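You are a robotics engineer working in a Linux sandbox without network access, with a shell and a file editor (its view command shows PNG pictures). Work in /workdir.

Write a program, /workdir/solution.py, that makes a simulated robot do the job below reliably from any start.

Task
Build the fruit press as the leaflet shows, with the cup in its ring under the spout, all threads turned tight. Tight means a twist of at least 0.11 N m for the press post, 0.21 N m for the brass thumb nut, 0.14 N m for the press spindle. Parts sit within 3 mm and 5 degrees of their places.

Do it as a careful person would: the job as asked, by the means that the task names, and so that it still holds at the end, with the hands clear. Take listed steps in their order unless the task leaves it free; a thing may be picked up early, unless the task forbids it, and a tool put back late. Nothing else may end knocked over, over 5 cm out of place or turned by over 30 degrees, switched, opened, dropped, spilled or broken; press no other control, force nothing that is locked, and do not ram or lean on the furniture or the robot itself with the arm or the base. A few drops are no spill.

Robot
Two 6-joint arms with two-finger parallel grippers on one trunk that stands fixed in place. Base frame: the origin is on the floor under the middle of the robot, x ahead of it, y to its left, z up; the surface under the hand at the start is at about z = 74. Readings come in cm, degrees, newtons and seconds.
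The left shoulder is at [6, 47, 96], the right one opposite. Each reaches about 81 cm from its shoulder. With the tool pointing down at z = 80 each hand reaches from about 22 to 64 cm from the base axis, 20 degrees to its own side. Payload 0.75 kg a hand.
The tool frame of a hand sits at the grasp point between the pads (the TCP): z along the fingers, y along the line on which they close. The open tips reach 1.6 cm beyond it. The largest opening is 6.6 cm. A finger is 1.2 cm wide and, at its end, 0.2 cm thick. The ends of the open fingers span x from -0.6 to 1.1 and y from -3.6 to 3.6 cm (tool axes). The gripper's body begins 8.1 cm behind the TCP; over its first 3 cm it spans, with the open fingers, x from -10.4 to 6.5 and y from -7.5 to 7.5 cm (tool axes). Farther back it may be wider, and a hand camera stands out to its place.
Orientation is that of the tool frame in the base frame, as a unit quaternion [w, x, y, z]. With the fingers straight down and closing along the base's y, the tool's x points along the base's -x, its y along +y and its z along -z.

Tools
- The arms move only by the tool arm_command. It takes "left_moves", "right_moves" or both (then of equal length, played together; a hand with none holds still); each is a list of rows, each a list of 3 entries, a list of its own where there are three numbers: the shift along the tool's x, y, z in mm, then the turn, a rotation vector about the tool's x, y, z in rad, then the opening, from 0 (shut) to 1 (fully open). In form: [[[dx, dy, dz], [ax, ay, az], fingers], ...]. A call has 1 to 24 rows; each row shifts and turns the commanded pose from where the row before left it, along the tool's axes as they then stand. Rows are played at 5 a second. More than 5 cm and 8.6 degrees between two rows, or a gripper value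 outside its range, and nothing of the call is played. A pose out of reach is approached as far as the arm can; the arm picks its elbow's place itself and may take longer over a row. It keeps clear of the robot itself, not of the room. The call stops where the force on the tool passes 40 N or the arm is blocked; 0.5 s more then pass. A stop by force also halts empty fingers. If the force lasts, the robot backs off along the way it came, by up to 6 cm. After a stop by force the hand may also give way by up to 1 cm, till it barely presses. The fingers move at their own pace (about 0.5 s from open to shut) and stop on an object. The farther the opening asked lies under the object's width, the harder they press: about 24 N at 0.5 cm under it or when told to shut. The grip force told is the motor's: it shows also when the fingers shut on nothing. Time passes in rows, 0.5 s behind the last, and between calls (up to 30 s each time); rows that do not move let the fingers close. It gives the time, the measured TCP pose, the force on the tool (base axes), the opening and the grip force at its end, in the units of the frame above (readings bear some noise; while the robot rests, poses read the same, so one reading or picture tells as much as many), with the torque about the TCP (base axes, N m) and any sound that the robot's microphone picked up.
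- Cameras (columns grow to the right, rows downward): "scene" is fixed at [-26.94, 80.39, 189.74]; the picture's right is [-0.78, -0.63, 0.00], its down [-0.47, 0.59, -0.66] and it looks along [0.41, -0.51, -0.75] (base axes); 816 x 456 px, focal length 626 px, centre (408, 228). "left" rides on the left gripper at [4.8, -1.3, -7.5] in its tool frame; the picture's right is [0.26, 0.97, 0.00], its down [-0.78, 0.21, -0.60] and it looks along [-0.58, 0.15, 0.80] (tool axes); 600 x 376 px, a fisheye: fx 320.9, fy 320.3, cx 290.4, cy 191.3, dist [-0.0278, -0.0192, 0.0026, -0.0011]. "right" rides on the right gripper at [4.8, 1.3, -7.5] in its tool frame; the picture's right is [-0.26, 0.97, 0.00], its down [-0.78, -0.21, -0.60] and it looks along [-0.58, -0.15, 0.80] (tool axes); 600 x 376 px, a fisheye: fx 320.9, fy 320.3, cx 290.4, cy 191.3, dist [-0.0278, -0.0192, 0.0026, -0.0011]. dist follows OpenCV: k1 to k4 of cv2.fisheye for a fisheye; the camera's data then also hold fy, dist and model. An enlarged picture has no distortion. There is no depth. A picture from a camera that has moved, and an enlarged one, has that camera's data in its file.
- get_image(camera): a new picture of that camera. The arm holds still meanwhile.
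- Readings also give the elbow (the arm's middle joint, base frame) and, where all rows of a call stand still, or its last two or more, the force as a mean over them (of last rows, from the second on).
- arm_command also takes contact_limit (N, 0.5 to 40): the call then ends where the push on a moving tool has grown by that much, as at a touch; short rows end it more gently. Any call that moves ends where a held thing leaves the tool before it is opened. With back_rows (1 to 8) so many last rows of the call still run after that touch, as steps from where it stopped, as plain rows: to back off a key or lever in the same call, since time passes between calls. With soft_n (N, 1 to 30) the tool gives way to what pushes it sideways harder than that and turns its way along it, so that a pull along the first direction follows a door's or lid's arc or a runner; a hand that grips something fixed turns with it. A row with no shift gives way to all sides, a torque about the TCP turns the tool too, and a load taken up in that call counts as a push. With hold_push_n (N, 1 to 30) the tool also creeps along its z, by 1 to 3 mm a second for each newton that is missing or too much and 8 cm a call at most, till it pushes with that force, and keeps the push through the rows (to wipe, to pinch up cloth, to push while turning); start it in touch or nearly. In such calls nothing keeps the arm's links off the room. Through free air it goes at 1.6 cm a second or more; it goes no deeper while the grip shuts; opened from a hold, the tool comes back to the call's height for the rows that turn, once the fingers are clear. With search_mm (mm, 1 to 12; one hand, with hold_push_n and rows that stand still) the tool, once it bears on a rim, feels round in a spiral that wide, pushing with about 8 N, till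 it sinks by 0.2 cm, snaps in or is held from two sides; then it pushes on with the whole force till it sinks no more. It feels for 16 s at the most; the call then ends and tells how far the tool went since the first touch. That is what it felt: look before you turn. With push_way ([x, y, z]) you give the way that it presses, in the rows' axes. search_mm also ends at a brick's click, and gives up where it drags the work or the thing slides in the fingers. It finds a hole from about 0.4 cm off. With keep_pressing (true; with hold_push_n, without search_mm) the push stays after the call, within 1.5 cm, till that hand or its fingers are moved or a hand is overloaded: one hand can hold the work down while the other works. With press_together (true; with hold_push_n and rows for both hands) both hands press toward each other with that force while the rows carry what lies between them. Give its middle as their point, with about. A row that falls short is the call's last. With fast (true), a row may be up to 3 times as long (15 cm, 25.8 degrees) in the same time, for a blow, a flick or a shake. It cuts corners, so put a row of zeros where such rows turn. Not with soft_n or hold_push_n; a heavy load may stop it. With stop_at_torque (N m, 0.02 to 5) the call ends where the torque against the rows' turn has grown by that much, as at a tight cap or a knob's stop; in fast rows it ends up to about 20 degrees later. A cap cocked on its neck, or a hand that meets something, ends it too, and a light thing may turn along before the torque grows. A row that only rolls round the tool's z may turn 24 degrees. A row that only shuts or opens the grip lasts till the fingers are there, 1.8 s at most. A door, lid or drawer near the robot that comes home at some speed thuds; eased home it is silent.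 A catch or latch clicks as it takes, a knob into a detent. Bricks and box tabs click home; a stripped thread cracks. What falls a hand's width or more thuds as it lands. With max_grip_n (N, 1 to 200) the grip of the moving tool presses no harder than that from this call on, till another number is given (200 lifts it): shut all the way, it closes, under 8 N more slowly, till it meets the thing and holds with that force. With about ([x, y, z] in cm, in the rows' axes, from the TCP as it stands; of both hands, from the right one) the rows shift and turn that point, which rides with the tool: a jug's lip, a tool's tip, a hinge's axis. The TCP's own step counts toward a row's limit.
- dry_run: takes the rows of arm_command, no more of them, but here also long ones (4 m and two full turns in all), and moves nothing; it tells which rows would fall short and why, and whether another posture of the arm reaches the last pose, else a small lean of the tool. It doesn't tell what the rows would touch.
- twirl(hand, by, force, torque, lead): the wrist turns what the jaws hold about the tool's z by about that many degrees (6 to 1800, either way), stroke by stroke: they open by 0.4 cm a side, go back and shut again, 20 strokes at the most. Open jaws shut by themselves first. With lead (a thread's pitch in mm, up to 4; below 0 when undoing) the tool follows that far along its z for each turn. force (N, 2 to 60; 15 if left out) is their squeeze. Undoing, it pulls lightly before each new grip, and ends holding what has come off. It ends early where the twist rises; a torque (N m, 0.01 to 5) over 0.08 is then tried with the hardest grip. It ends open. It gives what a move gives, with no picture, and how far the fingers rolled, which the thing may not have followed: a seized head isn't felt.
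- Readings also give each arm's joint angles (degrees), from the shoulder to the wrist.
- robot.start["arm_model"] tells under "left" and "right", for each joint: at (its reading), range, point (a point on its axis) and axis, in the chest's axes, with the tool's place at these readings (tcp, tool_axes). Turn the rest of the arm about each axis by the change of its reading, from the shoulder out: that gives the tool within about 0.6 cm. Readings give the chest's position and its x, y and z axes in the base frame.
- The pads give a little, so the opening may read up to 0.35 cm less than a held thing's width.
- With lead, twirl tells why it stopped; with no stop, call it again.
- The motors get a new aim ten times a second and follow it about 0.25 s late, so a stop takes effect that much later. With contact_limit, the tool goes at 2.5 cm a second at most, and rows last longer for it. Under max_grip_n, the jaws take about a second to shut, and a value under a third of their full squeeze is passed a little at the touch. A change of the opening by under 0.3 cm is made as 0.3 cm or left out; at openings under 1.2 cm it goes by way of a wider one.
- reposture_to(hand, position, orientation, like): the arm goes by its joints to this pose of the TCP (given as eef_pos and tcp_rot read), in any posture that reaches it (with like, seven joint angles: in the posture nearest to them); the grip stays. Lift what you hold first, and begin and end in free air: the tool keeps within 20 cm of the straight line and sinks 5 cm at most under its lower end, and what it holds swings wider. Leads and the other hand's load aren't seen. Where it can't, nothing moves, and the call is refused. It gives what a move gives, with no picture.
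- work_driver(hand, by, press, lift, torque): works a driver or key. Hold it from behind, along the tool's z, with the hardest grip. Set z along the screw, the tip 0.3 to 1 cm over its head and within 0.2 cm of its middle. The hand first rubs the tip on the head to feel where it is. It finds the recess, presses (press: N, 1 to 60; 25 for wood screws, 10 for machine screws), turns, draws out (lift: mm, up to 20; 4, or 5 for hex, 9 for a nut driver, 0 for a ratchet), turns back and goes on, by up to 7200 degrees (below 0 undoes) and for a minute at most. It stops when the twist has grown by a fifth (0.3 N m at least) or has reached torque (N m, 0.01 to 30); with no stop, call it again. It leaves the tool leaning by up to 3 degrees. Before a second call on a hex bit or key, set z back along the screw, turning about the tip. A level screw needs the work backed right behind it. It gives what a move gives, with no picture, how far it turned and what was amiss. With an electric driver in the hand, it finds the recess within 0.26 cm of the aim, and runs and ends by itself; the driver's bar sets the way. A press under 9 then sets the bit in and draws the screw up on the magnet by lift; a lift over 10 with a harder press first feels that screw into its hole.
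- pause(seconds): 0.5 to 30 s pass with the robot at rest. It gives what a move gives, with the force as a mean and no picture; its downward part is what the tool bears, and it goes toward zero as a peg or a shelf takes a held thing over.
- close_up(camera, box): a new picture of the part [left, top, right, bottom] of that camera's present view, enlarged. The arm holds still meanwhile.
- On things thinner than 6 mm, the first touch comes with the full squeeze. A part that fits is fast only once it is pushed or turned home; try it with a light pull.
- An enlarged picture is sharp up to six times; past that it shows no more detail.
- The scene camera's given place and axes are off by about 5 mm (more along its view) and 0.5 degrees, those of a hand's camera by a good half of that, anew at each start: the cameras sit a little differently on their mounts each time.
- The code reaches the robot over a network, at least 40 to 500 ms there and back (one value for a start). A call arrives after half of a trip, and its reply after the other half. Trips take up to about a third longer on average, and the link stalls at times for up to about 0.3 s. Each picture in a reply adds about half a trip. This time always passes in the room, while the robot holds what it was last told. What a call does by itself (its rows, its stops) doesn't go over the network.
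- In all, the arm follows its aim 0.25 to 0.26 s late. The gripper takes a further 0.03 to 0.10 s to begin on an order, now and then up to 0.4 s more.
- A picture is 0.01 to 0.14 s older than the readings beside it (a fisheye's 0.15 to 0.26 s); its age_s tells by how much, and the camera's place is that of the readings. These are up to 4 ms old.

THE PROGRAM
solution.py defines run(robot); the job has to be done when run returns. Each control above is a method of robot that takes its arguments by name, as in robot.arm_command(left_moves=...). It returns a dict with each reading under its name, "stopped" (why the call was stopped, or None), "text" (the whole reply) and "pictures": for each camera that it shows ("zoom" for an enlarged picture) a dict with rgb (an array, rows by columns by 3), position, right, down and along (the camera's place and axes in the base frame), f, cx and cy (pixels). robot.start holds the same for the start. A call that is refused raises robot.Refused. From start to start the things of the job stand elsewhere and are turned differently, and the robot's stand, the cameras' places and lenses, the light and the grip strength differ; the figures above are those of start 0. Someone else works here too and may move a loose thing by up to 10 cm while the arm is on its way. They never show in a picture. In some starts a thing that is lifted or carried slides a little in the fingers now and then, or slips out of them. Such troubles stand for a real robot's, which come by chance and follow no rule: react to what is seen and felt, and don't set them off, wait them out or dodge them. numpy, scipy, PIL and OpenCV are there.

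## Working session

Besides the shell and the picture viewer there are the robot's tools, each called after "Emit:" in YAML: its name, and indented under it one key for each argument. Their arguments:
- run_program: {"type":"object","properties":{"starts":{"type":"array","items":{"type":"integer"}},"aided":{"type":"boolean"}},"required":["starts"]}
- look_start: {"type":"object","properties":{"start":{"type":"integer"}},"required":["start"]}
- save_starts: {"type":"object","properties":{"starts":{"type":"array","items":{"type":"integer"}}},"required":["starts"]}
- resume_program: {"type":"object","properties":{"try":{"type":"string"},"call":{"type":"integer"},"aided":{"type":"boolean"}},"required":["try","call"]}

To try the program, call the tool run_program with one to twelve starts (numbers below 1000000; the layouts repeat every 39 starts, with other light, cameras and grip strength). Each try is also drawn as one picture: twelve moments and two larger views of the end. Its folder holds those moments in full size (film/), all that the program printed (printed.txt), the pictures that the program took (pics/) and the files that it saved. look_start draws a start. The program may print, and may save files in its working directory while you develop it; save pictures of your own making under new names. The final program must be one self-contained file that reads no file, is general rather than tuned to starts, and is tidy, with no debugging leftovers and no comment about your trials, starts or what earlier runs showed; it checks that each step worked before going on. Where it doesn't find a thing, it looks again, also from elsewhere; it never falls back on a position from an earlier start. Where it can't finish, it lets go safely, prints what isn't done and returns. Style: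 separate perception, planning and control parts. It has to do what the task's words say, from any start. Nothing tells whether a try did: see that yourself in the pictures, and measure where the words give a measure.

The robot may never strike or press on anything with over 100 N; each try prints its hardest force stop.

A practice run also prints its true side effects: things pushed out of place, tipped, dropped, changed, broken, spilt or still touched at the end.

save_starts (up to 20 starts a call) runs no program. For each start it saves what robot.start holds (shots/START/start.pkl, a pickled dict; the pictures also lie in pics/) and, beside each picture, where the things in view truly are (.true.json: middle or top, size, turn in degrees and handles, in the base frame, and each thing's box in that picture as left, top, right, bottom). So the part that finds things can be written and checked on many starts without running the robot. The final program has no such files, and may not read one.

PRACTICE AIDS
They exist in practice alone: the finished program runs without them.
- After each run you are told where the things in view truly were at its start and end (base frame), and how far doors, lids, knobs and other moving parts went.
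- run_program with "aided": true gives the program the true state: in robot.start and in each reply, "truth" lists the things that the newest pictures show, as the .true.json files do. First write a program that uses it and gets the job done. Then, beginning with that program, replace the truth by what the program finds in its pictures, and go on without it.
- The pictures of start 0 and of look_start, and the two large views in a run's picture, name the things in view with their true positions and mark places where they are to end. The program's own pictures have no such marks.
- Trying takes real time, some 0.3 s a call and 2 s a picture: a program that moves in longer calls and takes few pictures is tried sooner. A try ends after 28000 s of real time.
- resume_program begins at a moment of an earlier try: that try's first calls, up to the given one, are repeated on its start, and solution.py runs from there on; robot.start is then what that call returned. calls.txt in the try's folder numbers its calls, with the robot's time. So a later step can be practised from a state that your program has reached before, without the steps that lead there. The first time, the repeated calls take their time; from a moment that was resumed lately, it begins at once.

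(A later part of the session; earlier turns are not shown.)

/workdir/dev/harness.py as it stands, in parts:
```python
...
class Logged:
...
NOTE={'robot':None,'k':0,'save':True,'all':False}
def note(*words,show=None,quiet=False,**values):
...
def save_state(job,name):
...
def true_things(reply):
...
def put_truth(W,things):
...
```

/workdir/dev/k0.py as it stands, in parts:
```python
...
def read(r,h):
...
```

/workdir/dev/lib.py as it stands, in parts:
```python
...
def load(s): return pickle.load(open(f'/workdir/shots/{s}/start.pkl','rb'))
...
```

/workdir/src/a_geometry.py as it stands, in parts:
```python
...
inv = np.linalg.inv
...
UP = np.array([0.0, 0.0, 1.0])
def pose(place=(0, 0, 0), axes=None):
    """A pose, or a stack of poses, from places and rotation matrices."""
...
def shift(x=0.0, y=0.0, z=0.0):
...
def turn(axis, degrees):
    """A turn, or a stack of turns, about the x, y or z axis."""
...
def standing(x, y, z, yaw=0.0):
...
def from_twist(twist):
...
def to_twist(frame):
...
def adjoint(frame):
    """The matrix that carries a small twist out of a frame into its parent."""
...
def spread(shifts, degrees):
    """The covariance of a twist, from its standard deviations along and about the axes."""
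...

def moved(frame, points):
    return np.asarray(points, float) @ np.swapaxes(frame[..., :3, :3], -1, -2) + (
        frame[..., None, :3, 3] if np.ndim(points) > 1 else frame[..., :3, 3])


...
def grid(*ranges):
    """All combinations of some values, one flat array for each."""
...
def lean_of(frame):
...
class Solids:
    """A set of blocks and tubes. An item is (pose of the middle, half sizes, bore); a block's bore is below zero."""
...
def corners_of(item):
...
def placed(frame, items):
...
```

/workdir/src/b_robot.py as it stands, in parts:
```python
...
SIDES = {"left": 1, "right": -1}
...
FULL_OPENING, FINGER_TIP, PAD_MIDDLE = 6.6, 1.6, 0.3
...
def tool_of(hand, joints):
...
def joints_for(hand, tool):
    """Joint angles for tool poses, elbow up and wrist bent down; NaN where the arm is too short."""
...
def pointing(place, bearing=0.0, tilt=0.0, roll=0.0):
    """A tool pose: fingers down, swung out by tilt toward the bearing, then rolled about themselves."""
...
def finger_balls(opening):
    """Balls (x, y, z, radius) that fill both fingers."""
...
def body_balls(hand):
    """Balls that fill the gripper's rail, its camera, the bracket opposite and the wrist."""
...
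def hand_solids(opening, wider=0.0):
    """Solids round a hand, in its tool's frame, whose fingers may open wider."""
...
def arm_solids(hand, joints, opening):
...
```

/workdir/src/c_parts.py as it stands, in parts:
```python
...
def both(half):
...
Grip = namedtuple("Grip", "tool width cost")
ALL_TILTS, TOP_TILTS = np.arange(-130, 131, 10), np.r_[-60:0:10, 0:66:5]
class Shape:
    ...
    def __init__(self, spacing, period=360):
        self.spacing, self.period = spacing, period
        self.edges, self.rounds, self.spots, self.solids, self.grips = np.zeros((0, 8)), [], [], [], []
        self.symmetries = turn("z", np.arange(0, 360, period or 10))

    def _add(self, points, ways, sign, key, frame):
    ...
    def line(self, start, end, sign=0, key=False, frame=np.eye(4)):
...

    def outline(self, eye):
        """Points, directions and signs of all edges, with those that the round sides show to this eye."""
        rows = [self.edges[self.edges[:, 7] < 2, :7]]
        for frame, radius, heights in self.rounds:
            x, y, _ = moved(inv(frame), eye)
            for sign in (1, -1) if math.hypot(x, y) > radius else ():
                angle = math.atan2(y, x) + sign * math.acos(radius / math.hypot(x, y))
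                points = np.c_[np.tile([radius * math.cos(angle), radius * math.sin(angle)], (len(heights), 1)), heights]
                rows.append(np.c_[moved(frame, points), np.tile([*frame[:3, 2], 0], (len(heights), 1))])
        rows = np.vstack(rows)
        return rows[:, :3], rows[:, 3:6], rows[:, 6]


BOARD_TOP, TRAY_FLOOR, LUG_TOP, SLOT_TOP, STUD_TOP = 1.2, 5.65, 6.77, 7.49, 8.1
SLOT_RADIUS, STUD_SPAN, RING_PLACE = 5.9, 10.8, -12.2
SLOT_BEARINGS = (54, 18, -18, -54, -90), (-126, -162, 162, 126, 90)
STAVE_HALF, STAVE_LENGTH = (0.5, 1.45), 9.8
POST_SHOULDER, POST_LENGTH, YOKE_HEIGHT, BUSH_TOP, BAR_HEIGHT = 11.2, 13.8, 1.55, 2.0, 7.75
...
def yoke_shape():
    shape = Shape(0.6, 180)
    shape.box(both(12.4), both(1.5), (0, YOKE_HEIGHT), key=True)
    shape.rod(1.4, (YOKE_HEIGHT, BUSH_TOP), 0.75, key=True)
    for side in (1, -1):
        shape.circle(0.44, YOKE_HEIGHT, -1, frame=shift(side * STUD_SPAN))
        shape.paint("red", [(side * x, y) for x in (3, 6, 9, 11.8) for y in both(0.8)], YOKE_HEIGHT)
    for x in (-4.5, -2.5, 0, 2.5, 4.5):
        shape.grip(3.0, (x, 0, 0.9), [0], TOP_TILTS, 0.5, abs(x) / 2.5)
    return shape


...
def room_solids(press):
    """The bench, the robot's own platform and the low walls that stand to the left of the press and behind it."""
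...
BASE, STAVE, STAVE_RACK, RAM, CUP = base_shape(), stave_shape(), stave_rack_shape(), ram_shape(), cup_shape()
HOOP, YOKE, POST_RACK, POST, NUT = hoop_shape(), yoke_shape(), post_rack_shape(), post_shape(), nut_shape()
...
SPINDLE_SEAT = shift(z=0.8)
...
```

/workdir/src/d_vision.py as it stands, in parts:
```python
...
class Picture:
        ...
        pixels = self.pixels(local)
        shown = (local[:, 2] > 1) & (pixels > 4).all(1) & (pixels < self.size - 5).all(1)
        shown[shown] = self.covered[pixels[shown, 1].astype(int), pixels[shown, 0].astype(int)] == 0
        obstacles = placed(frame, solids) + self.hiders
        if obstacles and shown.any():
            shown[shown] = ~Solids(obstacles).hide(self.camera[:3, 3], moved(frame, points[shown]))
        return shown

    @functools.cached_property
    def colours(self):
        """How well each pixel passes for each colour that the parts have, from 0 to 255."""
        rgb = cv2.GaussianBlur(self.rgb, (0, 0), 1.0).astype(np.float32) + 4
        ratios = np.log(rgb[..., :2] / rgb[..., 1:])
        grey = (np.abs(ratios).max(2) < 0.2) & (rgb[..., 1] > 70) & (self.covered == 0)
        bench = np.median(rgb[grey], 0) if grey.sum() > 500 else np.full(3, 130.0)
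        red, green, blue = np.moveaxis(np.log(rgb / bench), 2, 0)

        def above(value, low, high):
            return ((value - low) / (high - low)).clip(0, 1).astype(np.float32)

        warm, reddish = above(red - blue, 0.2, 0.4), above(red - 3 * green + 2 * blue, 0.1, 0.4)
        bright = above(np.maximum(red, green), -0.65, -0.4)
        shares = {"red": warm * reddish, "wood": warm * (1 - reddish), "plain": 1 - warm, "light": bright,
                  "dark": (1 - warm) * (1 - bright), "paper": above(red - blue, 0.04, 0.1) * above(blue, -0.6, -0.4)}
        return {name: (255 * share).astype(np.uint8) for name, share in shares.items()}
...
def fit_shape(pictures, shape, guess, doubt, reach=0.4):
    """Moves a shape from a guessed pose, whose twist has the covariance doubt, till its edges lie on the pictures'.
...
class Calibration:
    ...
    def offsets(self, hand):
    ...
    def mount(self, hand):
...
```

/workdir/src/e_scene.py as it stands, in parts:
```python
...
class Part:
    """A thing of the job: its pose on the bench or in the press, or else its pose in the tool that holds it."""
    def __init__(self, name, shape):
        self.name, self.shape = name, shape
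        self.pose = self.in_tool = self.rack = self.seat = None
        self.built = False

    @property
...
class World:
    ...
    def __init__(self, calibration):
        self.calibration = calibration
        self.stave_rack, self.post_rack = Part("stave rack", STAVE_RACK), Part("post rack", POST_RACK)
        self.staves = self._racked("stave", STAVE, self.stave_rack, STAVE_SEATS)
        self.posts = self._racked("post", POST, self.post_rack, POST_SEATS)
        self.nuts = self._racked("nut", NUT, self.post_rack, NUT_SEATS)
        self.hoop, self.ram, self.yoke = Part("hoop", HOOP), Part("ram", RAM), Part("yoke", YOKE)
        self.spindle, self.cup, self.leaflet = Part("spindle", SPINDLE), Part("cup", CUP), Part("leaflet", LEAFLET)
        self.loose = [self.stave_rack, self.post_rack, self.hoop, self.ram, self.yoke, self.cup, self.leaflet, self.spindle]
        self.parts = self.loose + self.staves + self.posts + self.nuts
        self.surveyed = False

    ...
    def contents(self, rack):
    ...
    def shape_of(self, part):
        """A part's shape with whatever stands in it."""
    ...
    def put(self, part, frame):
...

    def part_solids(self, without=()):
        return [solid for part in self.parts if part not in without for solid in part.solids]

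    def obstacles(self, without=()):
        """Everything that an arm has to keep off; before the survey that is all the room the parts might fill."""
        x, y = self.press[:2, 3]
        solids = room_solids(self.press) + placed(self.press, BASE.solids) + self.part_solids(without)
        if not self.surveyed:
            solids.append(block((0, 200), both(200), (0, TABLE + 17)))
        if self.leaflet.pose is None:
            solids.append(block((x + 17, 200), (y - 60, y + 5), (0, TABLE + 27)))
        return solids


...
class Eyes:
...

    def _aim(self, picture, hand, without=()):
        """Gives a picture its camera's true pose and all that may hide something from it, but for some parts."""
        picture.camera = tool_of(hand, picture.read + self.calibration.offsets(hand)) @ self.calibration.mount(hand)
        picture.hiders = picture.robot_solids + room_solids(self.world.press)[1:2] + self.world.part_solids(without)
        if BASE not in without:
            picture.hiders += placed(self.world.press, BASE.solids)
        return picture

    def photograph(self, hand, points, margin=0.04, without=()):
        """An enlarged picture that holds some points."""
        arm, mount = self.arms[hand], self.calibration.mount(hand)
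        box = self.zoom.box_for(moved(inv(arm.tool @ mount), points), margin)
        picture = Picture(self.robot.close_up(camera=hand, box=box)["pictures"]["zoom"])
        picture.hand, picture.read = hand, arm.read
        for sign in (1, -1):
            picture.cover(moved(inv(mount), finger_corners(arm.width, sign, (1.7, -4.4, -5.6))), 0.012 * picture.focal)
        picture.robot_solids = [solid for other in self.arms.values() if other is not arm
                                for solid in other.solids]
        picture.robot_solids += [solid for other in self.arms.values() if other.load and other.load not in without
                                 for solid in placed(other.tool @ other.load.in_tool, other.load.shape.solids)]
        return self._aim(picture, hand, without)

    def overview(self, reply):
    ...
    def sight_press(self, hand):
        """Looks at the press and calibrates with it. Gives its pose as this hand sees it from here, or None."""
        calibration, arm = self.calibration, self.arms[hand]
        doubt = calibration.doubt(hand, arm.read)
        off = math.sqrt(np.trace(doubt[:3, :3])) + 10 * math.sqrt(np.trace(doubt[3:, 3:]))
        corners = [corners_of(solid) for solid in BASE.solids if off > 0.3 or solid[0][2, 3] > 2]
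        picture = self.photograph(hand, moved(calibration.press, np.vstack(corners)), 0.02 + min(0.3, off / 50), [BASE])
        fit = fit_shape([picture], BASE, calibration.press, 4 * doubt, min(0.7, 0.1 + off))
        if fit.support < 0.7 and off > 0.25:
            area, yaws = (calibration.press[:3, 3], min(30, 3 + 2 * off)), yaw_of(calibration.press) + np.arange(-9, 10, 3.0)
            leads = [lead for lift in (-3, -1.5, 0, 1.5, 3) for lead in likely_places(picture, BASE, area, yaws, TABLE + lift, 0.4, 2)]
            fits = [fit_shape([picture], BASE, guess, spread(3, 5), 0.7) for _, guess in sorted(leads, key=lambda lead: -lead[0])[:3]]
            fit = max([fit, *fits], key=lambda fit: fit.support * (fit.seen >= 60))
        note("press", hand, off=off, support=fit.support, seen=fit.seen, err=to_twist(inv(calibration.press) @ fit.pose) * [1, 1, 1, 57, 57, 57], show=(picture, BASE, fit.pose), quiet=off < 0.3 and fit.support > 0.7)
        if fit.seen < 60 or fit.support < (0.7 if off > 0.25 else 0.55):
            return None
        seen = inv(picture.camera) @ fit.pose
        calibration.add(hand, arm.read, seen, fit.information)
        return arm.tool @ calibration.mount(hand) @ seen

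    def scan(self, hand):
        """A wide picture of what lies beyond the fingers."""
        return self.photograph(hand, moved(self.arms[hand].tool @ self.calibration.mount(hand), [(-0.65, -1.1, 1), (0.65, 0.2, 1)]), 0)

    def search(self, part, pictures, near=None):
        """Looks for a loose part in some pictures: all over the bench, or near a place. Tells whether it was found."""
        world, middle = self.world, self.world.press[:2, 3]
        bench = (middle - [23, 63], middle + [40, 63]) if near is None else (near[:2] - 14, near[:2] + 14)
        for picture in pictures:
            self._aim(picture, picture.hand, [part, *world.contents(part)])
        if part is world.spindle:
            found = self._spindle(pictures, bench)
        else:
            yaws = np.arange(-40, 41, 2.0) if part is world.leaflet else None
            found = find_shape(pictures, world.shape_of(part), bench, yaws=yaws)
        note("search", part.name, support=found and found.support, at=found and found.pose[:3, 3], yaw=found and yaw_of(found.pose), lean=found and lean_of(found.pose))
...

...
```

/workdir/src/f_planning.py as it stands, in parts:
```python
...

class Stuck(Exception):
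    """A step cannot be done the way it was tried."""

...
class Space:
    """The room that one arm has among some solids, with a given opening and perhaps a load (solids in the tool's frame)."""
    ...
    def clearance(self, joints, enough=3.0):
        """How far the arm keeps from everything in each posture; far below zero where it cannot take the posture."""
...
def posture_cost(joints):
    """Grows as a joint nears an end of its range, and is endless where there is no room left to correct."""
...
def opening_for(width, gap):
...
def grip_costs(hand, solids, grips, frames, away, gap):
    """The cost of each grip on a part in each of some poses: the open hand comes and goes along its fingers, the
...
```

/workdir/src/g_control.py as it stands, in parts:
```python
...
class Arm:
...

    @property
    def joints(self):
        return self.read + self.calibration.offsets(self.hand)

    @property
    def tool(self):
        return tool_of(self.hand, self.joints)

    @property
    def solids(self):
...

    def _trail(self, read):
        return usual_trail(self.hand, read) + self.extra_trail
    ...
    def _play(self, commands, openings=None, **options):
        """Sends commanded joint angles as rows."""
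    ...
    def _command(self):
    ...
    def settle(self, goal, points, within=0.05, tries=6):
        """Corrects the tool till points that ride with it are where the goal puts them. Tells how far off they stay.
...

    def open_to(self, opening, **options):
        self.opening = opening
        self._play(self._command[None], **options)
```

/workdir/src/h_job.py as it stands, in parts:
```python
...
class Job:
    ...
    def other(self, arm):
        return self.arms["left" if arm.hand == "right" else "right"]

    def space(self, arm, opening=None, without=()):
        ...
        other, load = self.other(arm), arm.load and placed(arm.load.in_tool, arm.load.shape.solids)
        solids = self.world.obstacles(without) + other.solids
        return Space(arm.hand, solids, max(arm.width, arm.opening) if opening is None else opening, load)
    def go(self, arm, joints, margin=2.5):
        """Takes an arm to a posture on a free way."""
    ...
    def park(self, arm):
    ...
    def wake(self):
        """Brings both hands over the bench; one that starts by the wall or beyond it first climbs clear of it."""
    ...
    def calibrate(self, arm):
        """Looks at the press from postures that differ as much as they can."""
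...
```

```bash
cd /workdir
python - <<'EOF'
p='src/a_geometry.py'; s=open(p).read()
s=s.replace('''def moved(frame, points):''','''def spread_about(frame, pivot, shifts, degrees):
    """The covariance of a frame's twist when it may shift along the axes of a pivot and turn about them."""
    carry = adjoint(inv(frame) @ pivot)
    return carry @ spread(shifts, degrees) @ carry.T


def moved(frame, points):''')
open(p,'w').write(s)

p='src/c_parts.py'; s=open(p).read()
s=s.replace('''        self.symmetries = turn("z", np.arange(0, 360, period or 10))
''','''        self.symmetries, self.leans = turn("z", np.arange(0, 360, period or 10)), []
''')
s=s.replace('''    def outline(self, eye):''','''    @functools.cached_property
    def corners(self):
        return np.vstack([corners_of(solid) for solid in self.solids])

    @property
    def middle(self):
        return (self.corners.min(0) + self.corners.max(0)) / 2

    def outline(self, eye):''')
s=s.replace('''        shape.grip(3.0, (x, 0, 0.9), [0], TOP_TILTS, 0.5, abs(x) / 2.5)
''','''        shape.grip(3.0, (x, 0, 0.9), [0], TOP_TILTS, 0.5, abs(x) / 2.5)
    shape.leans = [shift(z=1.05) @ turn("x", lean) @ shift(z=-0.9) for lean in both(10)]
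''')
s+='''
# Where a part is to go in the press: the poses at which it may be let go and their costs, the height at which it
# first meets the press, and the shift from there to where it hovers.
Target = namedtuple("Target", "name seats costs mouth hover")
STAVE_TOP, YOKE_LEVEL = TRAY_FLOOR + STAVE_LENGTH, LUG_TOP + POST_SHOULDER
ABOVE = np.array([0, 0, 1.0])


def stave_target(bearing):
    seat = turn("z", bearing) @ shift(SLOT_RADIUS, 0, TRAY_FLOOR)
    return Target(f"stave at {bearing} degrees", [seat, shift(z=1.15) @ seat], [0, 0.5], SLOT_TOP, ABOVE)


HOOP_TARGET = Target("hoop", [shift(z=STAVE_TOP - 1.3)], [0], STAVE_TOP, ABOVE)
RAM_TARGET = Target("ram", [shift(z=TRAY_FLOOR)], [0], STAVE_TOP + 0.3, ABOVE)
YOKE_TARGET = Target("yoke", [standing(0, 0, YOKE_LEVEL, 90)], [0], LUG_TOP + POST_LENGTH, ABOVE)
CUP_TARGET = Target("cup", [shift(RING_PLACE, 0, BOARD_TOP)], [0], BOARD_TOP, np.array([-5, 0, 0.8]))

'''
open(p,'w').write(s)

p='src/e_scene.py'; s=open(p).read()
s=s.replace('''        self.pose = self.in_tool = self.rack = self.seat = None
        self.built = False
''','''        self.pose = self.in_tool = self.rack = self.seat = self.grip_width = None
''')
s=s.replace('''        self.leaflet.pose is None''','''        self.leaflet.pose is None''')
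s=s.replace('''        self.stave_rack, self.post_rack = Part("stave rack", STAVE_RACK), Part("post rack", POST_RACK)
''','''        self.base = Part("base", BASE)
        self.stave_rack, self.post_rack = Part("stave rack", STAVE_RACK), Part("post rack", POST_RACK)
''')
s=s.replace("self.parts = self.loose + self.staves + self.posts + self.nuts","self.parts = [self.base, *self.loose, *self.staves, *self.posts, *self.nuts]")
s=s.replace('''    def part_solids(self, without=()):
''','''    def build_in(self, part, seat):
        part.rack, part.seat, part.pose = self.base, seat, self.press @ seat

    def part_solids(self, without=()):
        self.put(self.base, self.press)
''')
s=s.replace("room_solids(self.press) + placed(self.press, BASE.solids) + self.part_solids(without)","room_solids(self.press) + self.part_solids(without)")
s=s.replace('''        if BASE not in without:
            picture.hiders += placed(self.world.press, BASE.solids)
''','')
s=s.replace('''        picture.hiders = picture.robot_solids + room_solids(self.world.press)[1:2] + self.world.part_solids(without)
''','''        picture.hiders = picture.robot_solids + room_solids(self.world.press)[1:2] + self.world.part_solids(without)
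        picture.hiders += [solid for part, solids in picture.loads if part not in without for solid in solids]
''')
s=s.replace('''        picture.robot_solids += [solid for other in self.arms.values() if other.load and other.load not in without
                                 for solid in placed(other.tool @ other.load.in_tool, other.load.shape.solids)]
        return self._aim(picture, hand, without)
''','''        picture.loads = [(other.load, other.load_solids) for other in self.arms.values() if other.load]
        return self._aim(picture, without)
''')
s=s.replace('''    def _aim(self, picture, hand, without=()):''','''    def _aim(self, picture, without=()):''')
s=s.replace('''        picture.camera = tool_of(hand, picture.read + self.calibration.offsets(hand)) @ self.calibration.mount(hand)
''','''        hand, without = picture.hand, [inner for part in without for inner in (part, *self.world.contents(part))]
        picture.camera = tool_of(hand, picture.read + self.calibration.offsets(hand)) @ self.calibration.mount(hand)
''')
s=s.replace("min(0.3, off / 50), [BASE])","min(0.3, off / 50), [self.world.base])")
s=s.replace("self._aim(picture, picture.hand, [part, *world.contents(part)])","self._aim(picture, [part])")
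s=s.replace('''    def scan(self, hand):''','''    def press_in(self, picture):
        """The pose of the press as it shows in a close picture, which is truer there than the calibration."""
        world, calibration = self.world, self.calibration
        shape, doubt = world.shape_of(world.base), calibration.doubt(picture.hand, picture.read)
        fit = fit_shape([self._aim(picture, [world.base])], shape, world.press, 4 * doubt, 0.35)
        note("press in", support=fit.support, seen=fit.seen, err=to_twist(inv(world.press) @ fit.pose) * [1, 1, 1, 57, 57, 57], show=(picture, shape, fit.pose))
        return fit.pose if fit.seen >= 40 and fit.support > 0.45 else world.press

    def load_in(self, picture):
        """Measures how a hand holds its load. Tells whether the load was seen."""
        arm = self.arms[picture.hand]
        part, pads = arm.load, arm.tool @ shift(PAD_MIDDLE, 0, 1.0)
        guess = arm.tool @ part.in_tool
        fit = fit_shape([self._aim(picture, [part])], part.shape, guess, spread_about(guess, pads, [0.15, 0.06, 0.15], [1.5, 3, 1.5]), 0.4)
        note("load", part.name, support=fit.support, seen=fit.seen, err=adjoint(inv(pads) @ guess) @ to_twist(inv(guess) @ fit.pose) * [1, 1, 1, 57, 57, 57], show=(picture, part.shape, fit.pose))
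        if fit.seen >= 12 and fit.support > 0.45:
            part.in_tool = inv(arm.tool) @ fit.pose
        return fit.seen >= 12 and fit.support > 0.45

    def locate(self, hand, part):
        """Looks closely at a part, and at the rack that it stands in. Tells whether it is still about there."""
        world = self.world
        picture = self.photograph(hand, moved(part.pose, part.shape.corners), 0.25 if part.rack else 0.1)
        for seen, shifts, degrees in [(part.rack, [0.6, 0.6, 0.12], [0.3, 0.3, 3]), (part, [0.1, 0.1, 0.05], [1.5, 1.5, 2])] \\
                if part.rack else [(part, [0.6, 0.6, 0.12], [1, 1, 3])]:
            shape, doubt = world.shape_of(seen), spread_about(seen.pose, pose(moved(seen.pose, seen.shape.middle)), shifts, degrees)
            fit = fit_shape([self._aim(picture, [seen])], shape, seen.pose, doubt, 0.2 + shifts[0])
            note("locate", seen.name, support=fit.support, seen=fit.seen, err=to_twist(inv(seen.pose) @ fit.pose) * [1, 1, 1, 57, 57, 57], show=(picture, shape, fit.pose))
            if fit.seen < 12 or fit.support < 0.45:
                return False
            world.put(seen, fit.pose)
        return True

    def scan(self, hand):''')
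open(p,'w').write(s)

p='src/g_control.py'; s=open(p).read()
s=s.replace('''    def _trail(self, read):''','''    @property
    def load_pose(self):
        return self.tool @ self.load.in_tool

    @property
    def load_solids(self):
        return placed(self.load_pose, self.load.shape.solids) if self.load else []

    def _trail(self, read):''')
s=s.replace('''    def open_to(self, opening, **options):
        self.opening = opening
        self._play(self._command[None], **options)
''','''    def relax(self):
        """Takes the push off whatever the tool leans on, leaving the joints where they are."""
        self._play((self.read + self._trail(self.read).mean(0))[None])

    def open_to(self, opening, **options):
        self.opening = opening
        self._play(self._command[None], **options)
''')
open(p,'w').write(s)

p='src/f_planning.py'; s=open(p).read()
s+='''

def other_hand(hand):
    return "left" if hand == "right" else "right"


def putting_costs(hand, solids, shape, grips, target):
    """The cost of each grip for each seat of a target and each way round that the part fits there."""
    return np.stack([cost + grip_costs(hand, solids, grips, seat @ shape.symmetries,
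                                       target.hover + UP * max(0, target.mouth - seat[2, 3]), RELEASE_GAP)
                     for seat, cost in zip(target.seats, target.costs)], 1)


def in_world(target, press):
    return target._replace(seats=[press @ seat for seat in target.seats], mouth=target.mouth + press[2, 3])


def meeting(giver, held, shape, costs, solids):
    """Where one hand, holding a part, can give it to the other, whose grips have some costs.

    Gives the cost of that, the giver's joints and the taker's grip, or None."""
    taker, offers = other_hand(giver), []
    in_the_way = Solids(placed(held.tool, hand_solids(held.width, 2 * RELEASE_GAP))
                        + placed(held.tool @ shift(z=-3), hand_solids(held.width + 2 * RELEASE_GAP)))
    for k in np.argsort(costs)[:min(60, np.isfinite(costs).sum())]:
        grip = shape.grips[k]
        balls, tools = np.vstack([finger_balls(opening_for(grip.width, TAKING_GAP)), body_balls(taker)]), shape.symmetries @ grip.tool
        room = np.min([in_the_way.clearance(moved(tools @ shift(z=-back), balls[:, :3]), balls[:, 3], 1.5) for back in (0, 3)], 0)
        offers += [Grip(tool, grip.width, costs[k] + 1.5 - free) for tool, free in zip(tools, room) if free > 0.3]
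    offers = sorted(offers, key=lambda grip: grip.cost)[:150]
    x, y, z, swing, tilt, roll = grid((29, 37), (-9, 0, 9), (106,), (-45, -20, 0, 20, 45), (5, 20, 35, 50, 65), (-75, -45, -20, 0, 20, 45, 75))
    tools = pointing(np.c_[x, y, z], swing - 60 * SIDES[giver], tilt, roll)
    postures = joints_for(giver, tools)
    ease = posture_cost(postures) + posture_cost(joints_for(giver, tools @ shift(z=-5)))
    postures, frames, ease = postures[ease < 2], tools[ease < 2] @ inv(held.tool), ease[ease < 2]
    if not offers:
        return None
    takes = frames @ np.array([grip.tool for grip in offers])[:, None]
    totals = np.array([grip.cost for grip in offers])[:, None] + ease + 3 * (1 - np.abs(frames[:, 2, 2]))
    totals += np.maximum(posture_cost(joints_for(taker, takes)), posture_cost(joints_for(taker, takes @ shift(z=-5))))
    for offer, place in zip(*np.unravel_index(np.argsort(totals, axis=None)[:min(40, np.isfinite(totals).sum())], totals.shape)):
        giving = Space(giver, solids, held.width, placed(inv(held.tool), shape.solids))
        taking = Space(taker, solids + arm_solids(giver, postures[place], held.width)[:2])
        if min(giving.clearance(postures[place][None]), taking.clearance(joints_for(taker, takes[offer, place])[None])) > 2:
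            return totals[offer, place], postures[place], offers[offer]
    return None


Pick = namedtuple("Pick", "cost hand part grip")


def plan_pick(world, parts, target):
    """The hand, the part out of some alike and the grip with which a target is best served."""
    shape, target, picks, takes, puts = parts[0].shape, in_world(target, world.press), [], {}, {}
    variants = np.concatenate([shape.symmetries @ lean for lean in [np.eye(4), *shape.leans]])
    frames = np.concatenate([part.pose @ variants for part in parts])
    for hand in SIDES:
        takes[hand] = grip_costs(hand, world.obstacles(parts if len(parts) == 1 else ()), shape.grips, frames, LIFT * UP, TAKING_GAP)
        takes[hand] += np.tile(np.arange(len(variants)) >= len(shape.symmetries), len(parts))
        puts[hand] = putting_costs(hand, world.obstacles(parts), shape, shape.grips, target).min((1, 2))

    def pick(hand, k, cost):
        part, variant = divmod(takes[hand][k].argmin(), len(variants))
        return Pick(cost + takes[hand][k].min(), hand, parts[part], (variants[variant], shape.grips[k]))

    for hand in SIDES:
        k = (takes[hand].min(1) + puts[hand]).argmin()
        picks.append(pick(hand, k, puts[hand][k]))
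    for hand in SIDES:
        ease = takes[hand].min(1)
        for k in np.argsort(ease + np.random.default_rng(0).random(len(ease)))[:8]:
            if ease[k] + HANDOVER_COST + puts[other_hand(hand)].min() < min(pick.cost for pick in picks):
                met = meeting(hand, shape.grips[k], shape, puts[other_hand(hand)], world.obstacles(parts))
                picks += [pick(hand, k, HANDOVER_COST + met[0])] if met else []
    best = min(picks, key=lambda pick: pick.cost)
    if not np.isfinite(best.cost):
        raise Stuck(f"no grip brings the {parts[0].name} to its place")
    return best

'''
s=s.replace('''class Stuck(Exception):''','''TAKING_GAP, RELEASE_GAP, LIFT, HANDOVER_COST = 0.55, 0.3, 2.8, 3.0


class Stuck(Exception):''')
open(p,'w').write(s)

p='src/h_job.py'; s=open(p).read()
s=s.replace('''        return self.arms["left" if arm.hand == "right" else "right"]''','''        return self.arms[other_hand(arm.hand)]''')
s=s.replace("solids = self.world.obstacles(without) + other.solids","solids = self.world.obstacles(without) + other.solids + other.load_solids")
s=s.rstrip()+'''

    def close_on(self, arm, part, frame, grip):
        """From a little way back, shuts the fingers on a part that has some pose."""
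        goal = frame @ grip.tool
        arm.line(goal @ shift(z=-1.8), 0.5)
        if not arm.line(goal, 0.25):
            raise Stuck(f"the fingers were stopped short of the {part.name}")
        arm.settle(goal, [(PAD_MIDDLE, 0, 1.0)], 0.12, 2)
        error = to_twist(inv(goal) @ arm.tool)
        arm.open_to(0)
        note("closed", part.name, width=arm.width, wanted=grip.width, error=error * [1, 1, 1, 57, 57, 57], grip=self.robot.last[arm.hand + "_gripper_force"])
        if not -0.45 < arm.width - grip.width < 0.25:
            raise Stuck(f"the fingers missed the {part.name}")
        arm.load, part.grip_width = part, grip.width
        part.in_tool = inv(grip.tool @ from_twist(error * [1, 0, 1, 0, 1, 0]))
        part.pose = part.rack = None

    def pick_up(self, parts, target):
        _, hand, part, (variant, grip) = plan = plan_pick(self.world, parts, target)
        note("pick", part.name, hand, cost=plan.cost, width=grip.width, at=moved(grip.tool, (PAD_MIDDLE, 0, 1)), tilt=180 - lean_of(part.pose @ variant @ grip.tool))
        arm, planned = self.arms[hand], part.pose
        self.park(self.other(arm))
        arm.opening = opening_for(grip.width, TAKING_GAP)
        self.go(arm, joints_for(hand, planned @ variant @ grip.tool @ shift(z=-5)))
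        if not self.eyes.locate(hand, part):
            raise Stuck(f"the {part.name} is no longer where it was")
        self.close_on(arm, part, part.pose @ variant, grip)
        arm.line(pose(LIFT * UP) @ arm.tool, 0.3)
        return arm

    def hand_over(self, giver, target):
        """Passes a load to the other hand."""
        taker, part, world = self.other(giver), giver.load, self.world
        costs = putting_costs(taker.hand, world.obstacles(), part.shape, part.shape.grips, in_world(target, world.press)).min((1, 2))
        met = meeting(giver.hand, Grip(inv(part.in_tool), part.grip_width, 0), part.shape, costs, world.obstacles())
        if not met:
            raise Stuck(f"the {part.name} cannot be handed over")
        _, posture, grip = met
        note("hand over", part.name, cost=met[0], at=moved(grip.tool, (PAD_MIDDLE, 0, 1)))
        self.go(giver, posture)
        self.eyes.load_in(self.eyes.photograph(giver.hand, moved(giver.load_pose, part.shape.corners)))
        taker.opening = opening_for(grip.width, TAKING_GAP)
        self.go(taker, joints_for(taker.hand, giver.load_pose @ grip.tool @ shift(z=-5)))
        part.pose = giver.load_pose
        if not self.eyes.locate(taker.hand, part):
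            raise Stuck(f"the {part.name} is not seen in the {giver.hand} hand")
        self.close_on(taker, part, part.pose, grip)
        self.let_go(giver, part)
        self.park(giver)
        return taker

    def let_go(self, arm, part):
        arm.open_to(opening_for(part.grip_width, RELEASE_GAP))
        arm.load = None
        arm.line(arm.tool @ shift(z=-2), 0.25)
        arm.line(arm.tool @ shift(z=-3), 0.5)

    def choose_seat(self, arm, target):
        """The seat at which a hand can best let go of its load, turning the load's frame to suit; or None."""
        part, world = arm.load, self.world
        costs = putting_costs(arm.hand, world.obstacles(), part.shape, [Grip(inv(part.in_tool), part.grip_width, 0)], in_world(target, world.press))[0]
        seat, way = np.unravel_index(costs.argmin(), costs.shape)
        note("seat", target.name, cost=costs.min(), seat=seat)
        if costs.min() > 7:
            return None
        part.in_tool = part.in_tool @ inv(part.shape.symmetries[way])
        return target.seats[seat]

    def aim(self, arm, target, seat):
        """Brings a load to hover by its seat and looks at both. Gives the pose of the press as seen from there."""
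        part = arm.load
        hover = pose(target.hover + UP * max(0, target.mouth - seat[2, 3])) @ seat
        self.go(arm, joints_for(arm.hand, self.world.press @ hover @ inv(part.in_tool)))
        points = np.vstack([moved(arm.load_pose, part.shape.corners), moved(self.world.press @ seat, part.shape.corners)])
        picture = self.eyes.photograph(arm.hand, points, 0.2)
        if not self.eyes.load_in(picture):
            raise Stuck(f"the {part.name} is not seen in the hand")
        return self.eyes.press_in(picture)

    def put_in(self, arm, target, seat):
        part = arm.load
        press = self.aim(arm, target, seat)

        def tool_at(height):
            return press @ shift(z=height - seat[2, 3]) @ seat @ inv(part.in_tool)

        foot = moved(part.in_tool, part.shape.corners[part.shape.corners[:, 2] < 0.5])
        arm.line(tool_at(target.mouth + 0.25), 0.25)
        off = arm.settle(tool_at(target.mouth + 0.25), foot)
        note("mouth", off=off, at=to_twist(inv(press @ seat) @ arm.load_pose) * [1, 1, 1, 57, 57, 57], force=arm.force)
        arm.line(tool_at(seat[2, 3] - 0.25), 0.15, free=False)
        note("down", at=to_twist(inv(press @ seat) @ arm.load_pose) * [1, 1, 1, 57, 57, 57], force=arm.force)
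        if (inv(press @ seat) @ arm.load_pose)[2, 3] > 0.35:
            arm.line(tool_at(target.mouth + 1), 0.25, free=False)
            return False
        arm.relax()
        self.world.build_in(part, target.seats[0])
        self.let_go(arm, part)
        self.eyes.locate(arm.hand, part)
        note("placed", at=to_twist(inv(self.world.base.pose @ target.seats[0]) @ part.pose) * [1, 1, 1, 57, 57, 57])
        return True

    def fit_part(self, parts, target):
        arm = self.pick_up(parts, target)
        seat = self.choose_seat(arm, target)
        if seat is None:
            arm = self.hand_over(arm, target)
            seat = self.choose_seat(arm, target)
        for attempt in range(4):
            if self.put_in(arm, target, seat):
                return
        raise Stuck("does not go in")

'''
open(p,'w').write(s)
EOF
cat > dev/e10.py <<'EOF'
def run(robot):
    robot=NOTE['robot']=Logged(robot); job=Job(robot); job.wake(); W=job.world
    for a in job.arms.values(): job.calibrate(a); job.park(a)
    put_truth(W,true_things(robot.start)); W.put(W.spindle,W.post_rack.pose@SPINDLE_SEAT@turn('z',90)); W.surveyed=True; save_state(job,'survey')
    for b in sum(SLOT_BEARINGS,())[:4]:
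        job.fit_part(W.contents(W.stave_rack),stave_target(b)); save_state(job,f'stave{b}')
EOF
dev/use.sh dev/e10.py; cat > dev/t22.py <<'EOF'
__name__='x'
exec(open('/workdir/dev/t18.py').read())
for s,name,tg in ((23,'staves',stave_target(54)),(22,'staves',stave_target(-18)),(38,'hoop',HOOP_TARGET),(11,'yoke',YOKE_TARGET),(35,'yoke',YOKE_TARGET)):
    W=world(s); p=getattr(W,name); t=time.time()
    if name=='yoke':
        for q in W.posts: q.rack=q.pose=None
    r=plan_pick(W,p if isinstance(p,list) else [p],tg); print(s,name,r.cost,r.hand,r.part.name,time.time()-t)
EOF
export OMP_NUM_THREADS=1 OPENBLAS_NUM_THREADS=1; python dev/t22.py
```

```text
load 0.26856446266174316 {'STAVE': 154, 'RAM': 43, 'CUP': 20, 'HOOP': 52, 'YOKE': 84, 'POST': 54, 'NUT': 20, 'SPINDLE': 174}
0.2699391841888428
23 staves 0.032900085690922475 left stave 5 0.30631542205810547
22 staves 3.53324662020665 left stave 4 0.5934815406799316
38 hoop 4.290647458145572 right hoop 0.31281304359436035
11 yoke 5.667057558839619 right yoke 0.8909304141998291
35 yoke 7.751033335328931 right yoke 1.6385750770568848
```

```bash
cd /workdir && ls src dev && wc -l src/* && cat dev/use.sh && cat dev/harness.py && cat dev/e10.py
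```

```text
dev:
Ms.pkl
a.txt
bases.pkl
e1.py
e10.py
e2.py
e3.py
e4.py
e5.py
e6.py
e7.py
e8.py
e9.py
fit_cup.pkl
fit_hoop.pkl
fit_rack.pkl
fit_ram.pkl
fit_stave.pkl
fit_yoke.pkl
harness.py
k0.py
layouts.pkl
lib.py
m0.py
m1.py
m2.py
m3.py
m_base.py
m_parts.py
sight.pkl
t1.py
t10.py
t11.py
t12.py
t13.py
t14.py
t15.py
t16.py
t17.py
t18.py
t19.py
t2.py
t20.py
t21.py
t22.py
t3.py
t4.py
t5.py
t6.py
t7.py
t8.py
t9.py
use.sh

src:
a_geometry.py
b_robot.py
c_parts.py
d_vision.py
e_scene.py
f_planning.py
g_control.py
h_job.py
  185 src/a_geometry.py
  107 src/b_robot.py
  341 src/c_parts.py
  267 src/d_vision.py
  227 src/e_scene.py
  240 src/f_planning.py
  169 src/g_control.py
  202 src/h_job.py
 1738 total
#!/bin/bash
# dev solution.py = src + harness + given experiment files
cd /workdir; cat src/*.py dev/harness.py "$@" > solution.py; echo "np.set_printoptions(suppress=True,linewidth=200,precision=2)" >> solution.py; python -c "import ast;ast.parse(open('/workdir/solution.py').read())"
"""dev: logging proxy. exec'd after the src modules."""
import pickle,time,os,glob,json
class Logged:
    def __init__(s,robot,base=0):
        s.__dict__.update(_r=robot,calls=[],start=robot.start,Refused=robot.Refused,base=base,t=robot.start.get('t',0),last=robot.start)
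    def __getattr__(s,name):
        if name.startswith('_'): raise AttributeError(name)
        f=getattr(s._r,name)
        def call(**kw):
            r=f(**kw); e={k:v for k,v in r.items() if k!='pictures'}
            e['pictures']={c:{**p,'rgb':cv2.imencode('.png',p['rgb'],[cv2.IMWRITE_PNG_COMPRESSION,1])[1]} for c,p in (r.get('pictures') or {}).items()}
            s.calls.append(name); s.t=r.get('t',s.t); s.last=r
            with open('calls.pkl','ab') as o: pickle.dump((name,kw,e),o)
            if r.get('stopped'): print('   STOP',s.n,r['stopped'])
            if r.get('sound'): print('   SOUND',s.n,r['sound'])
            return r
        return call
    @property
    def n(s): return s.base+len(s.calls)
def read_calls(folder):
    out=[]
    with open(folder+'/calls.pkl','rb') as f:
        while True:
            try: out.append(pickle.load(f))
            except EOFError: return out
def unpack(e): return {**e,'pictures':{c:{**p,'rgb':cv2.imdecode(p['rgb'],1)} for c,p in e['pictures'].items()}}
NOTE={'robot':None,'k':0,'save':True,'all':False}
def note(*words,show=None,quiet=False,**values):
    r=NOTE['robot']; f=lambda v:('%.2f'%v if isinstance(v,float) else str(v.round(2) if isinstance(v,np.ndarray) else v))
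    line=f"[{r.n if r else ''}] "+' '.join(map(str,words))+' '+' '.join(k+'='+f(v) for k,v in values.items())
    if show is not None and NOTE['save']:
        NOTE['k']+=1; os.makedirs('show',exist_ok=True); pic=show[0]; im=pic.rgb.copy()
        for shape,frame in zip(show[1::2],show[2::2]):
            P=shape.outline(moved(inv(frame),pic.camera[:3,3]))[0]; P=P[pic.shows(frame,P,shape.solids)]
            for u in pic.pixels(moved(inv(pic.camera)@frame,P)): cv2.circle(im,tuple(np.round(u*16).astype(int).tolist()),14,(0,255,255),-1,cv2.LINE_AA,4)
        cv2.drawContours(im,cv2.findContours(pic.covered,cv2.RETR_EXTERNAL,cv2.CHAIN_APPROX_SIMPLE)[0],-1,(255,0,255),1)
        cv2.imwrite('show/%04d_%s.jpg'%(r.n if r else NOTE['k'],'_'.join(map(str,words)).replace(' ','')),im[...,::-1],[cv2.IMWRITE_JPEG_QUALITY,88])
    if NOTE['save']:
        with open('notes.txt','a') as o: o.write(line+'\n')
    if NOTE['all']: print(line)
def save_state(job,name):
    r=job.robot
    class P(pickle.Pickler):
        def persistent_id(s,o):
            if o is r: return 'robot'
            if isinstance(o,Zoom): return 'zoom'
            for k,v in globals().items():
                if isinstance(v,Shape) and v is o: return k
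        def reducer_override(s,o):
            if type(o).__name__ in ('Job','Arm','World','Eyes','Part','Calibration'): return (dict,(),None,None,iter({**o.__dict__,'__cls':type(o).__name__}.items()))
            if isinstance(o,Picture): return (type(None),())
            if isinstance(o,tuple) and hasattr(o,'_fields'): return (dict,([('__nt',type(o).__name__),('v',list(o))],))
            return NotImplemented
    os.makedirs('state',exist_ok=True)
    with open(f'state/{r.n}_{name}.pkl','wb') as f: P(f).dump(job)
def load_state(path,robot):
    class U(pickle.Unpickler):
        def persistent_load(s,k): return robot if k=='robot' else Zoom(pickle.load(open('/workdir/shots/0/start.pkl','rb'))['pictures']['left']) if k=='zoom' else globals()[k]
    memo={}
    def fix(o):
        if id(o) in memo: return memo[id(o)]
        if isinstance(o,dict) and '__cls' in o:
            n=memo[id(o)]=object.__new__(globals()[o['__cls']]); n.__dict__.update({k:fix(v) for k,v in o.items() if k!='__cls'}); return n
        if isinstance(o,dict) and '__nt' in o: return globals()[o['__nt']](*map(fix,o['v']))
        if isinstance(o,dict): n=memo[id(o)]={}; n.update({k:fix(v) for k,v in o.items()}); return n
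        if isinstance(o,list): n=memo[id(o)]=[]; n.extend(map(fix,o)); return n
        return o
    root=U(open(path,'rb')).load(); return fix(root)
def true_things(reply):
    t=reply['truth']; t=t.get('scene',t) if isinstance(t,dict) else t
    return t['things'] if isinstance(t,dict) else t
def put_truth(W,things):
    by={}
    for o in things: by.setdefault(o['name'],[]).append(o)
    for name,p in (('basket hoop',W.hoop),('pressing ram',W.ram),('press yoke',W.yoke),('enamel juice cup',W.cup)):
        if name in by: o=by[name][0]; W.put(p,standing(*o['centre'][:2],74,o['yaw']+(0 if name!='basket hoop' else 0)))
    if len(by.get('oak stave',[]))==10: W.put(W.stave_rack,standing(*np.mean([o['centre'] for o in by['oak stave']],0)[:2],74,by['oak stave'][0]['yaw']))
    if 'press post' in by: o=by['press post'][0]; W.put(W.post_rack,standing(*o['centre'][:2],74,o['yaw'])@shift(10.5))
def run(robot):
    robot=NOTE['robot']=Logged(robot); job=Job(robot); job.wake(); W=job.world
    for a in job.arms.values(): job.calibrate(a); job.park(a)
    put_truth(W,true_things(robot.start)); W.put(W.spindle,W.post_rack.pose@SPINDLE_SEAT@turn('z',90)); W.surveyed=True; save_state(job,'survey')
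    for b in sum(SLOT_BEARINGS,())[:4]:
        job.fit_part(W.contents(W.stave_rack),stave_target(b)); save_state(job,f'stave{b}')
```

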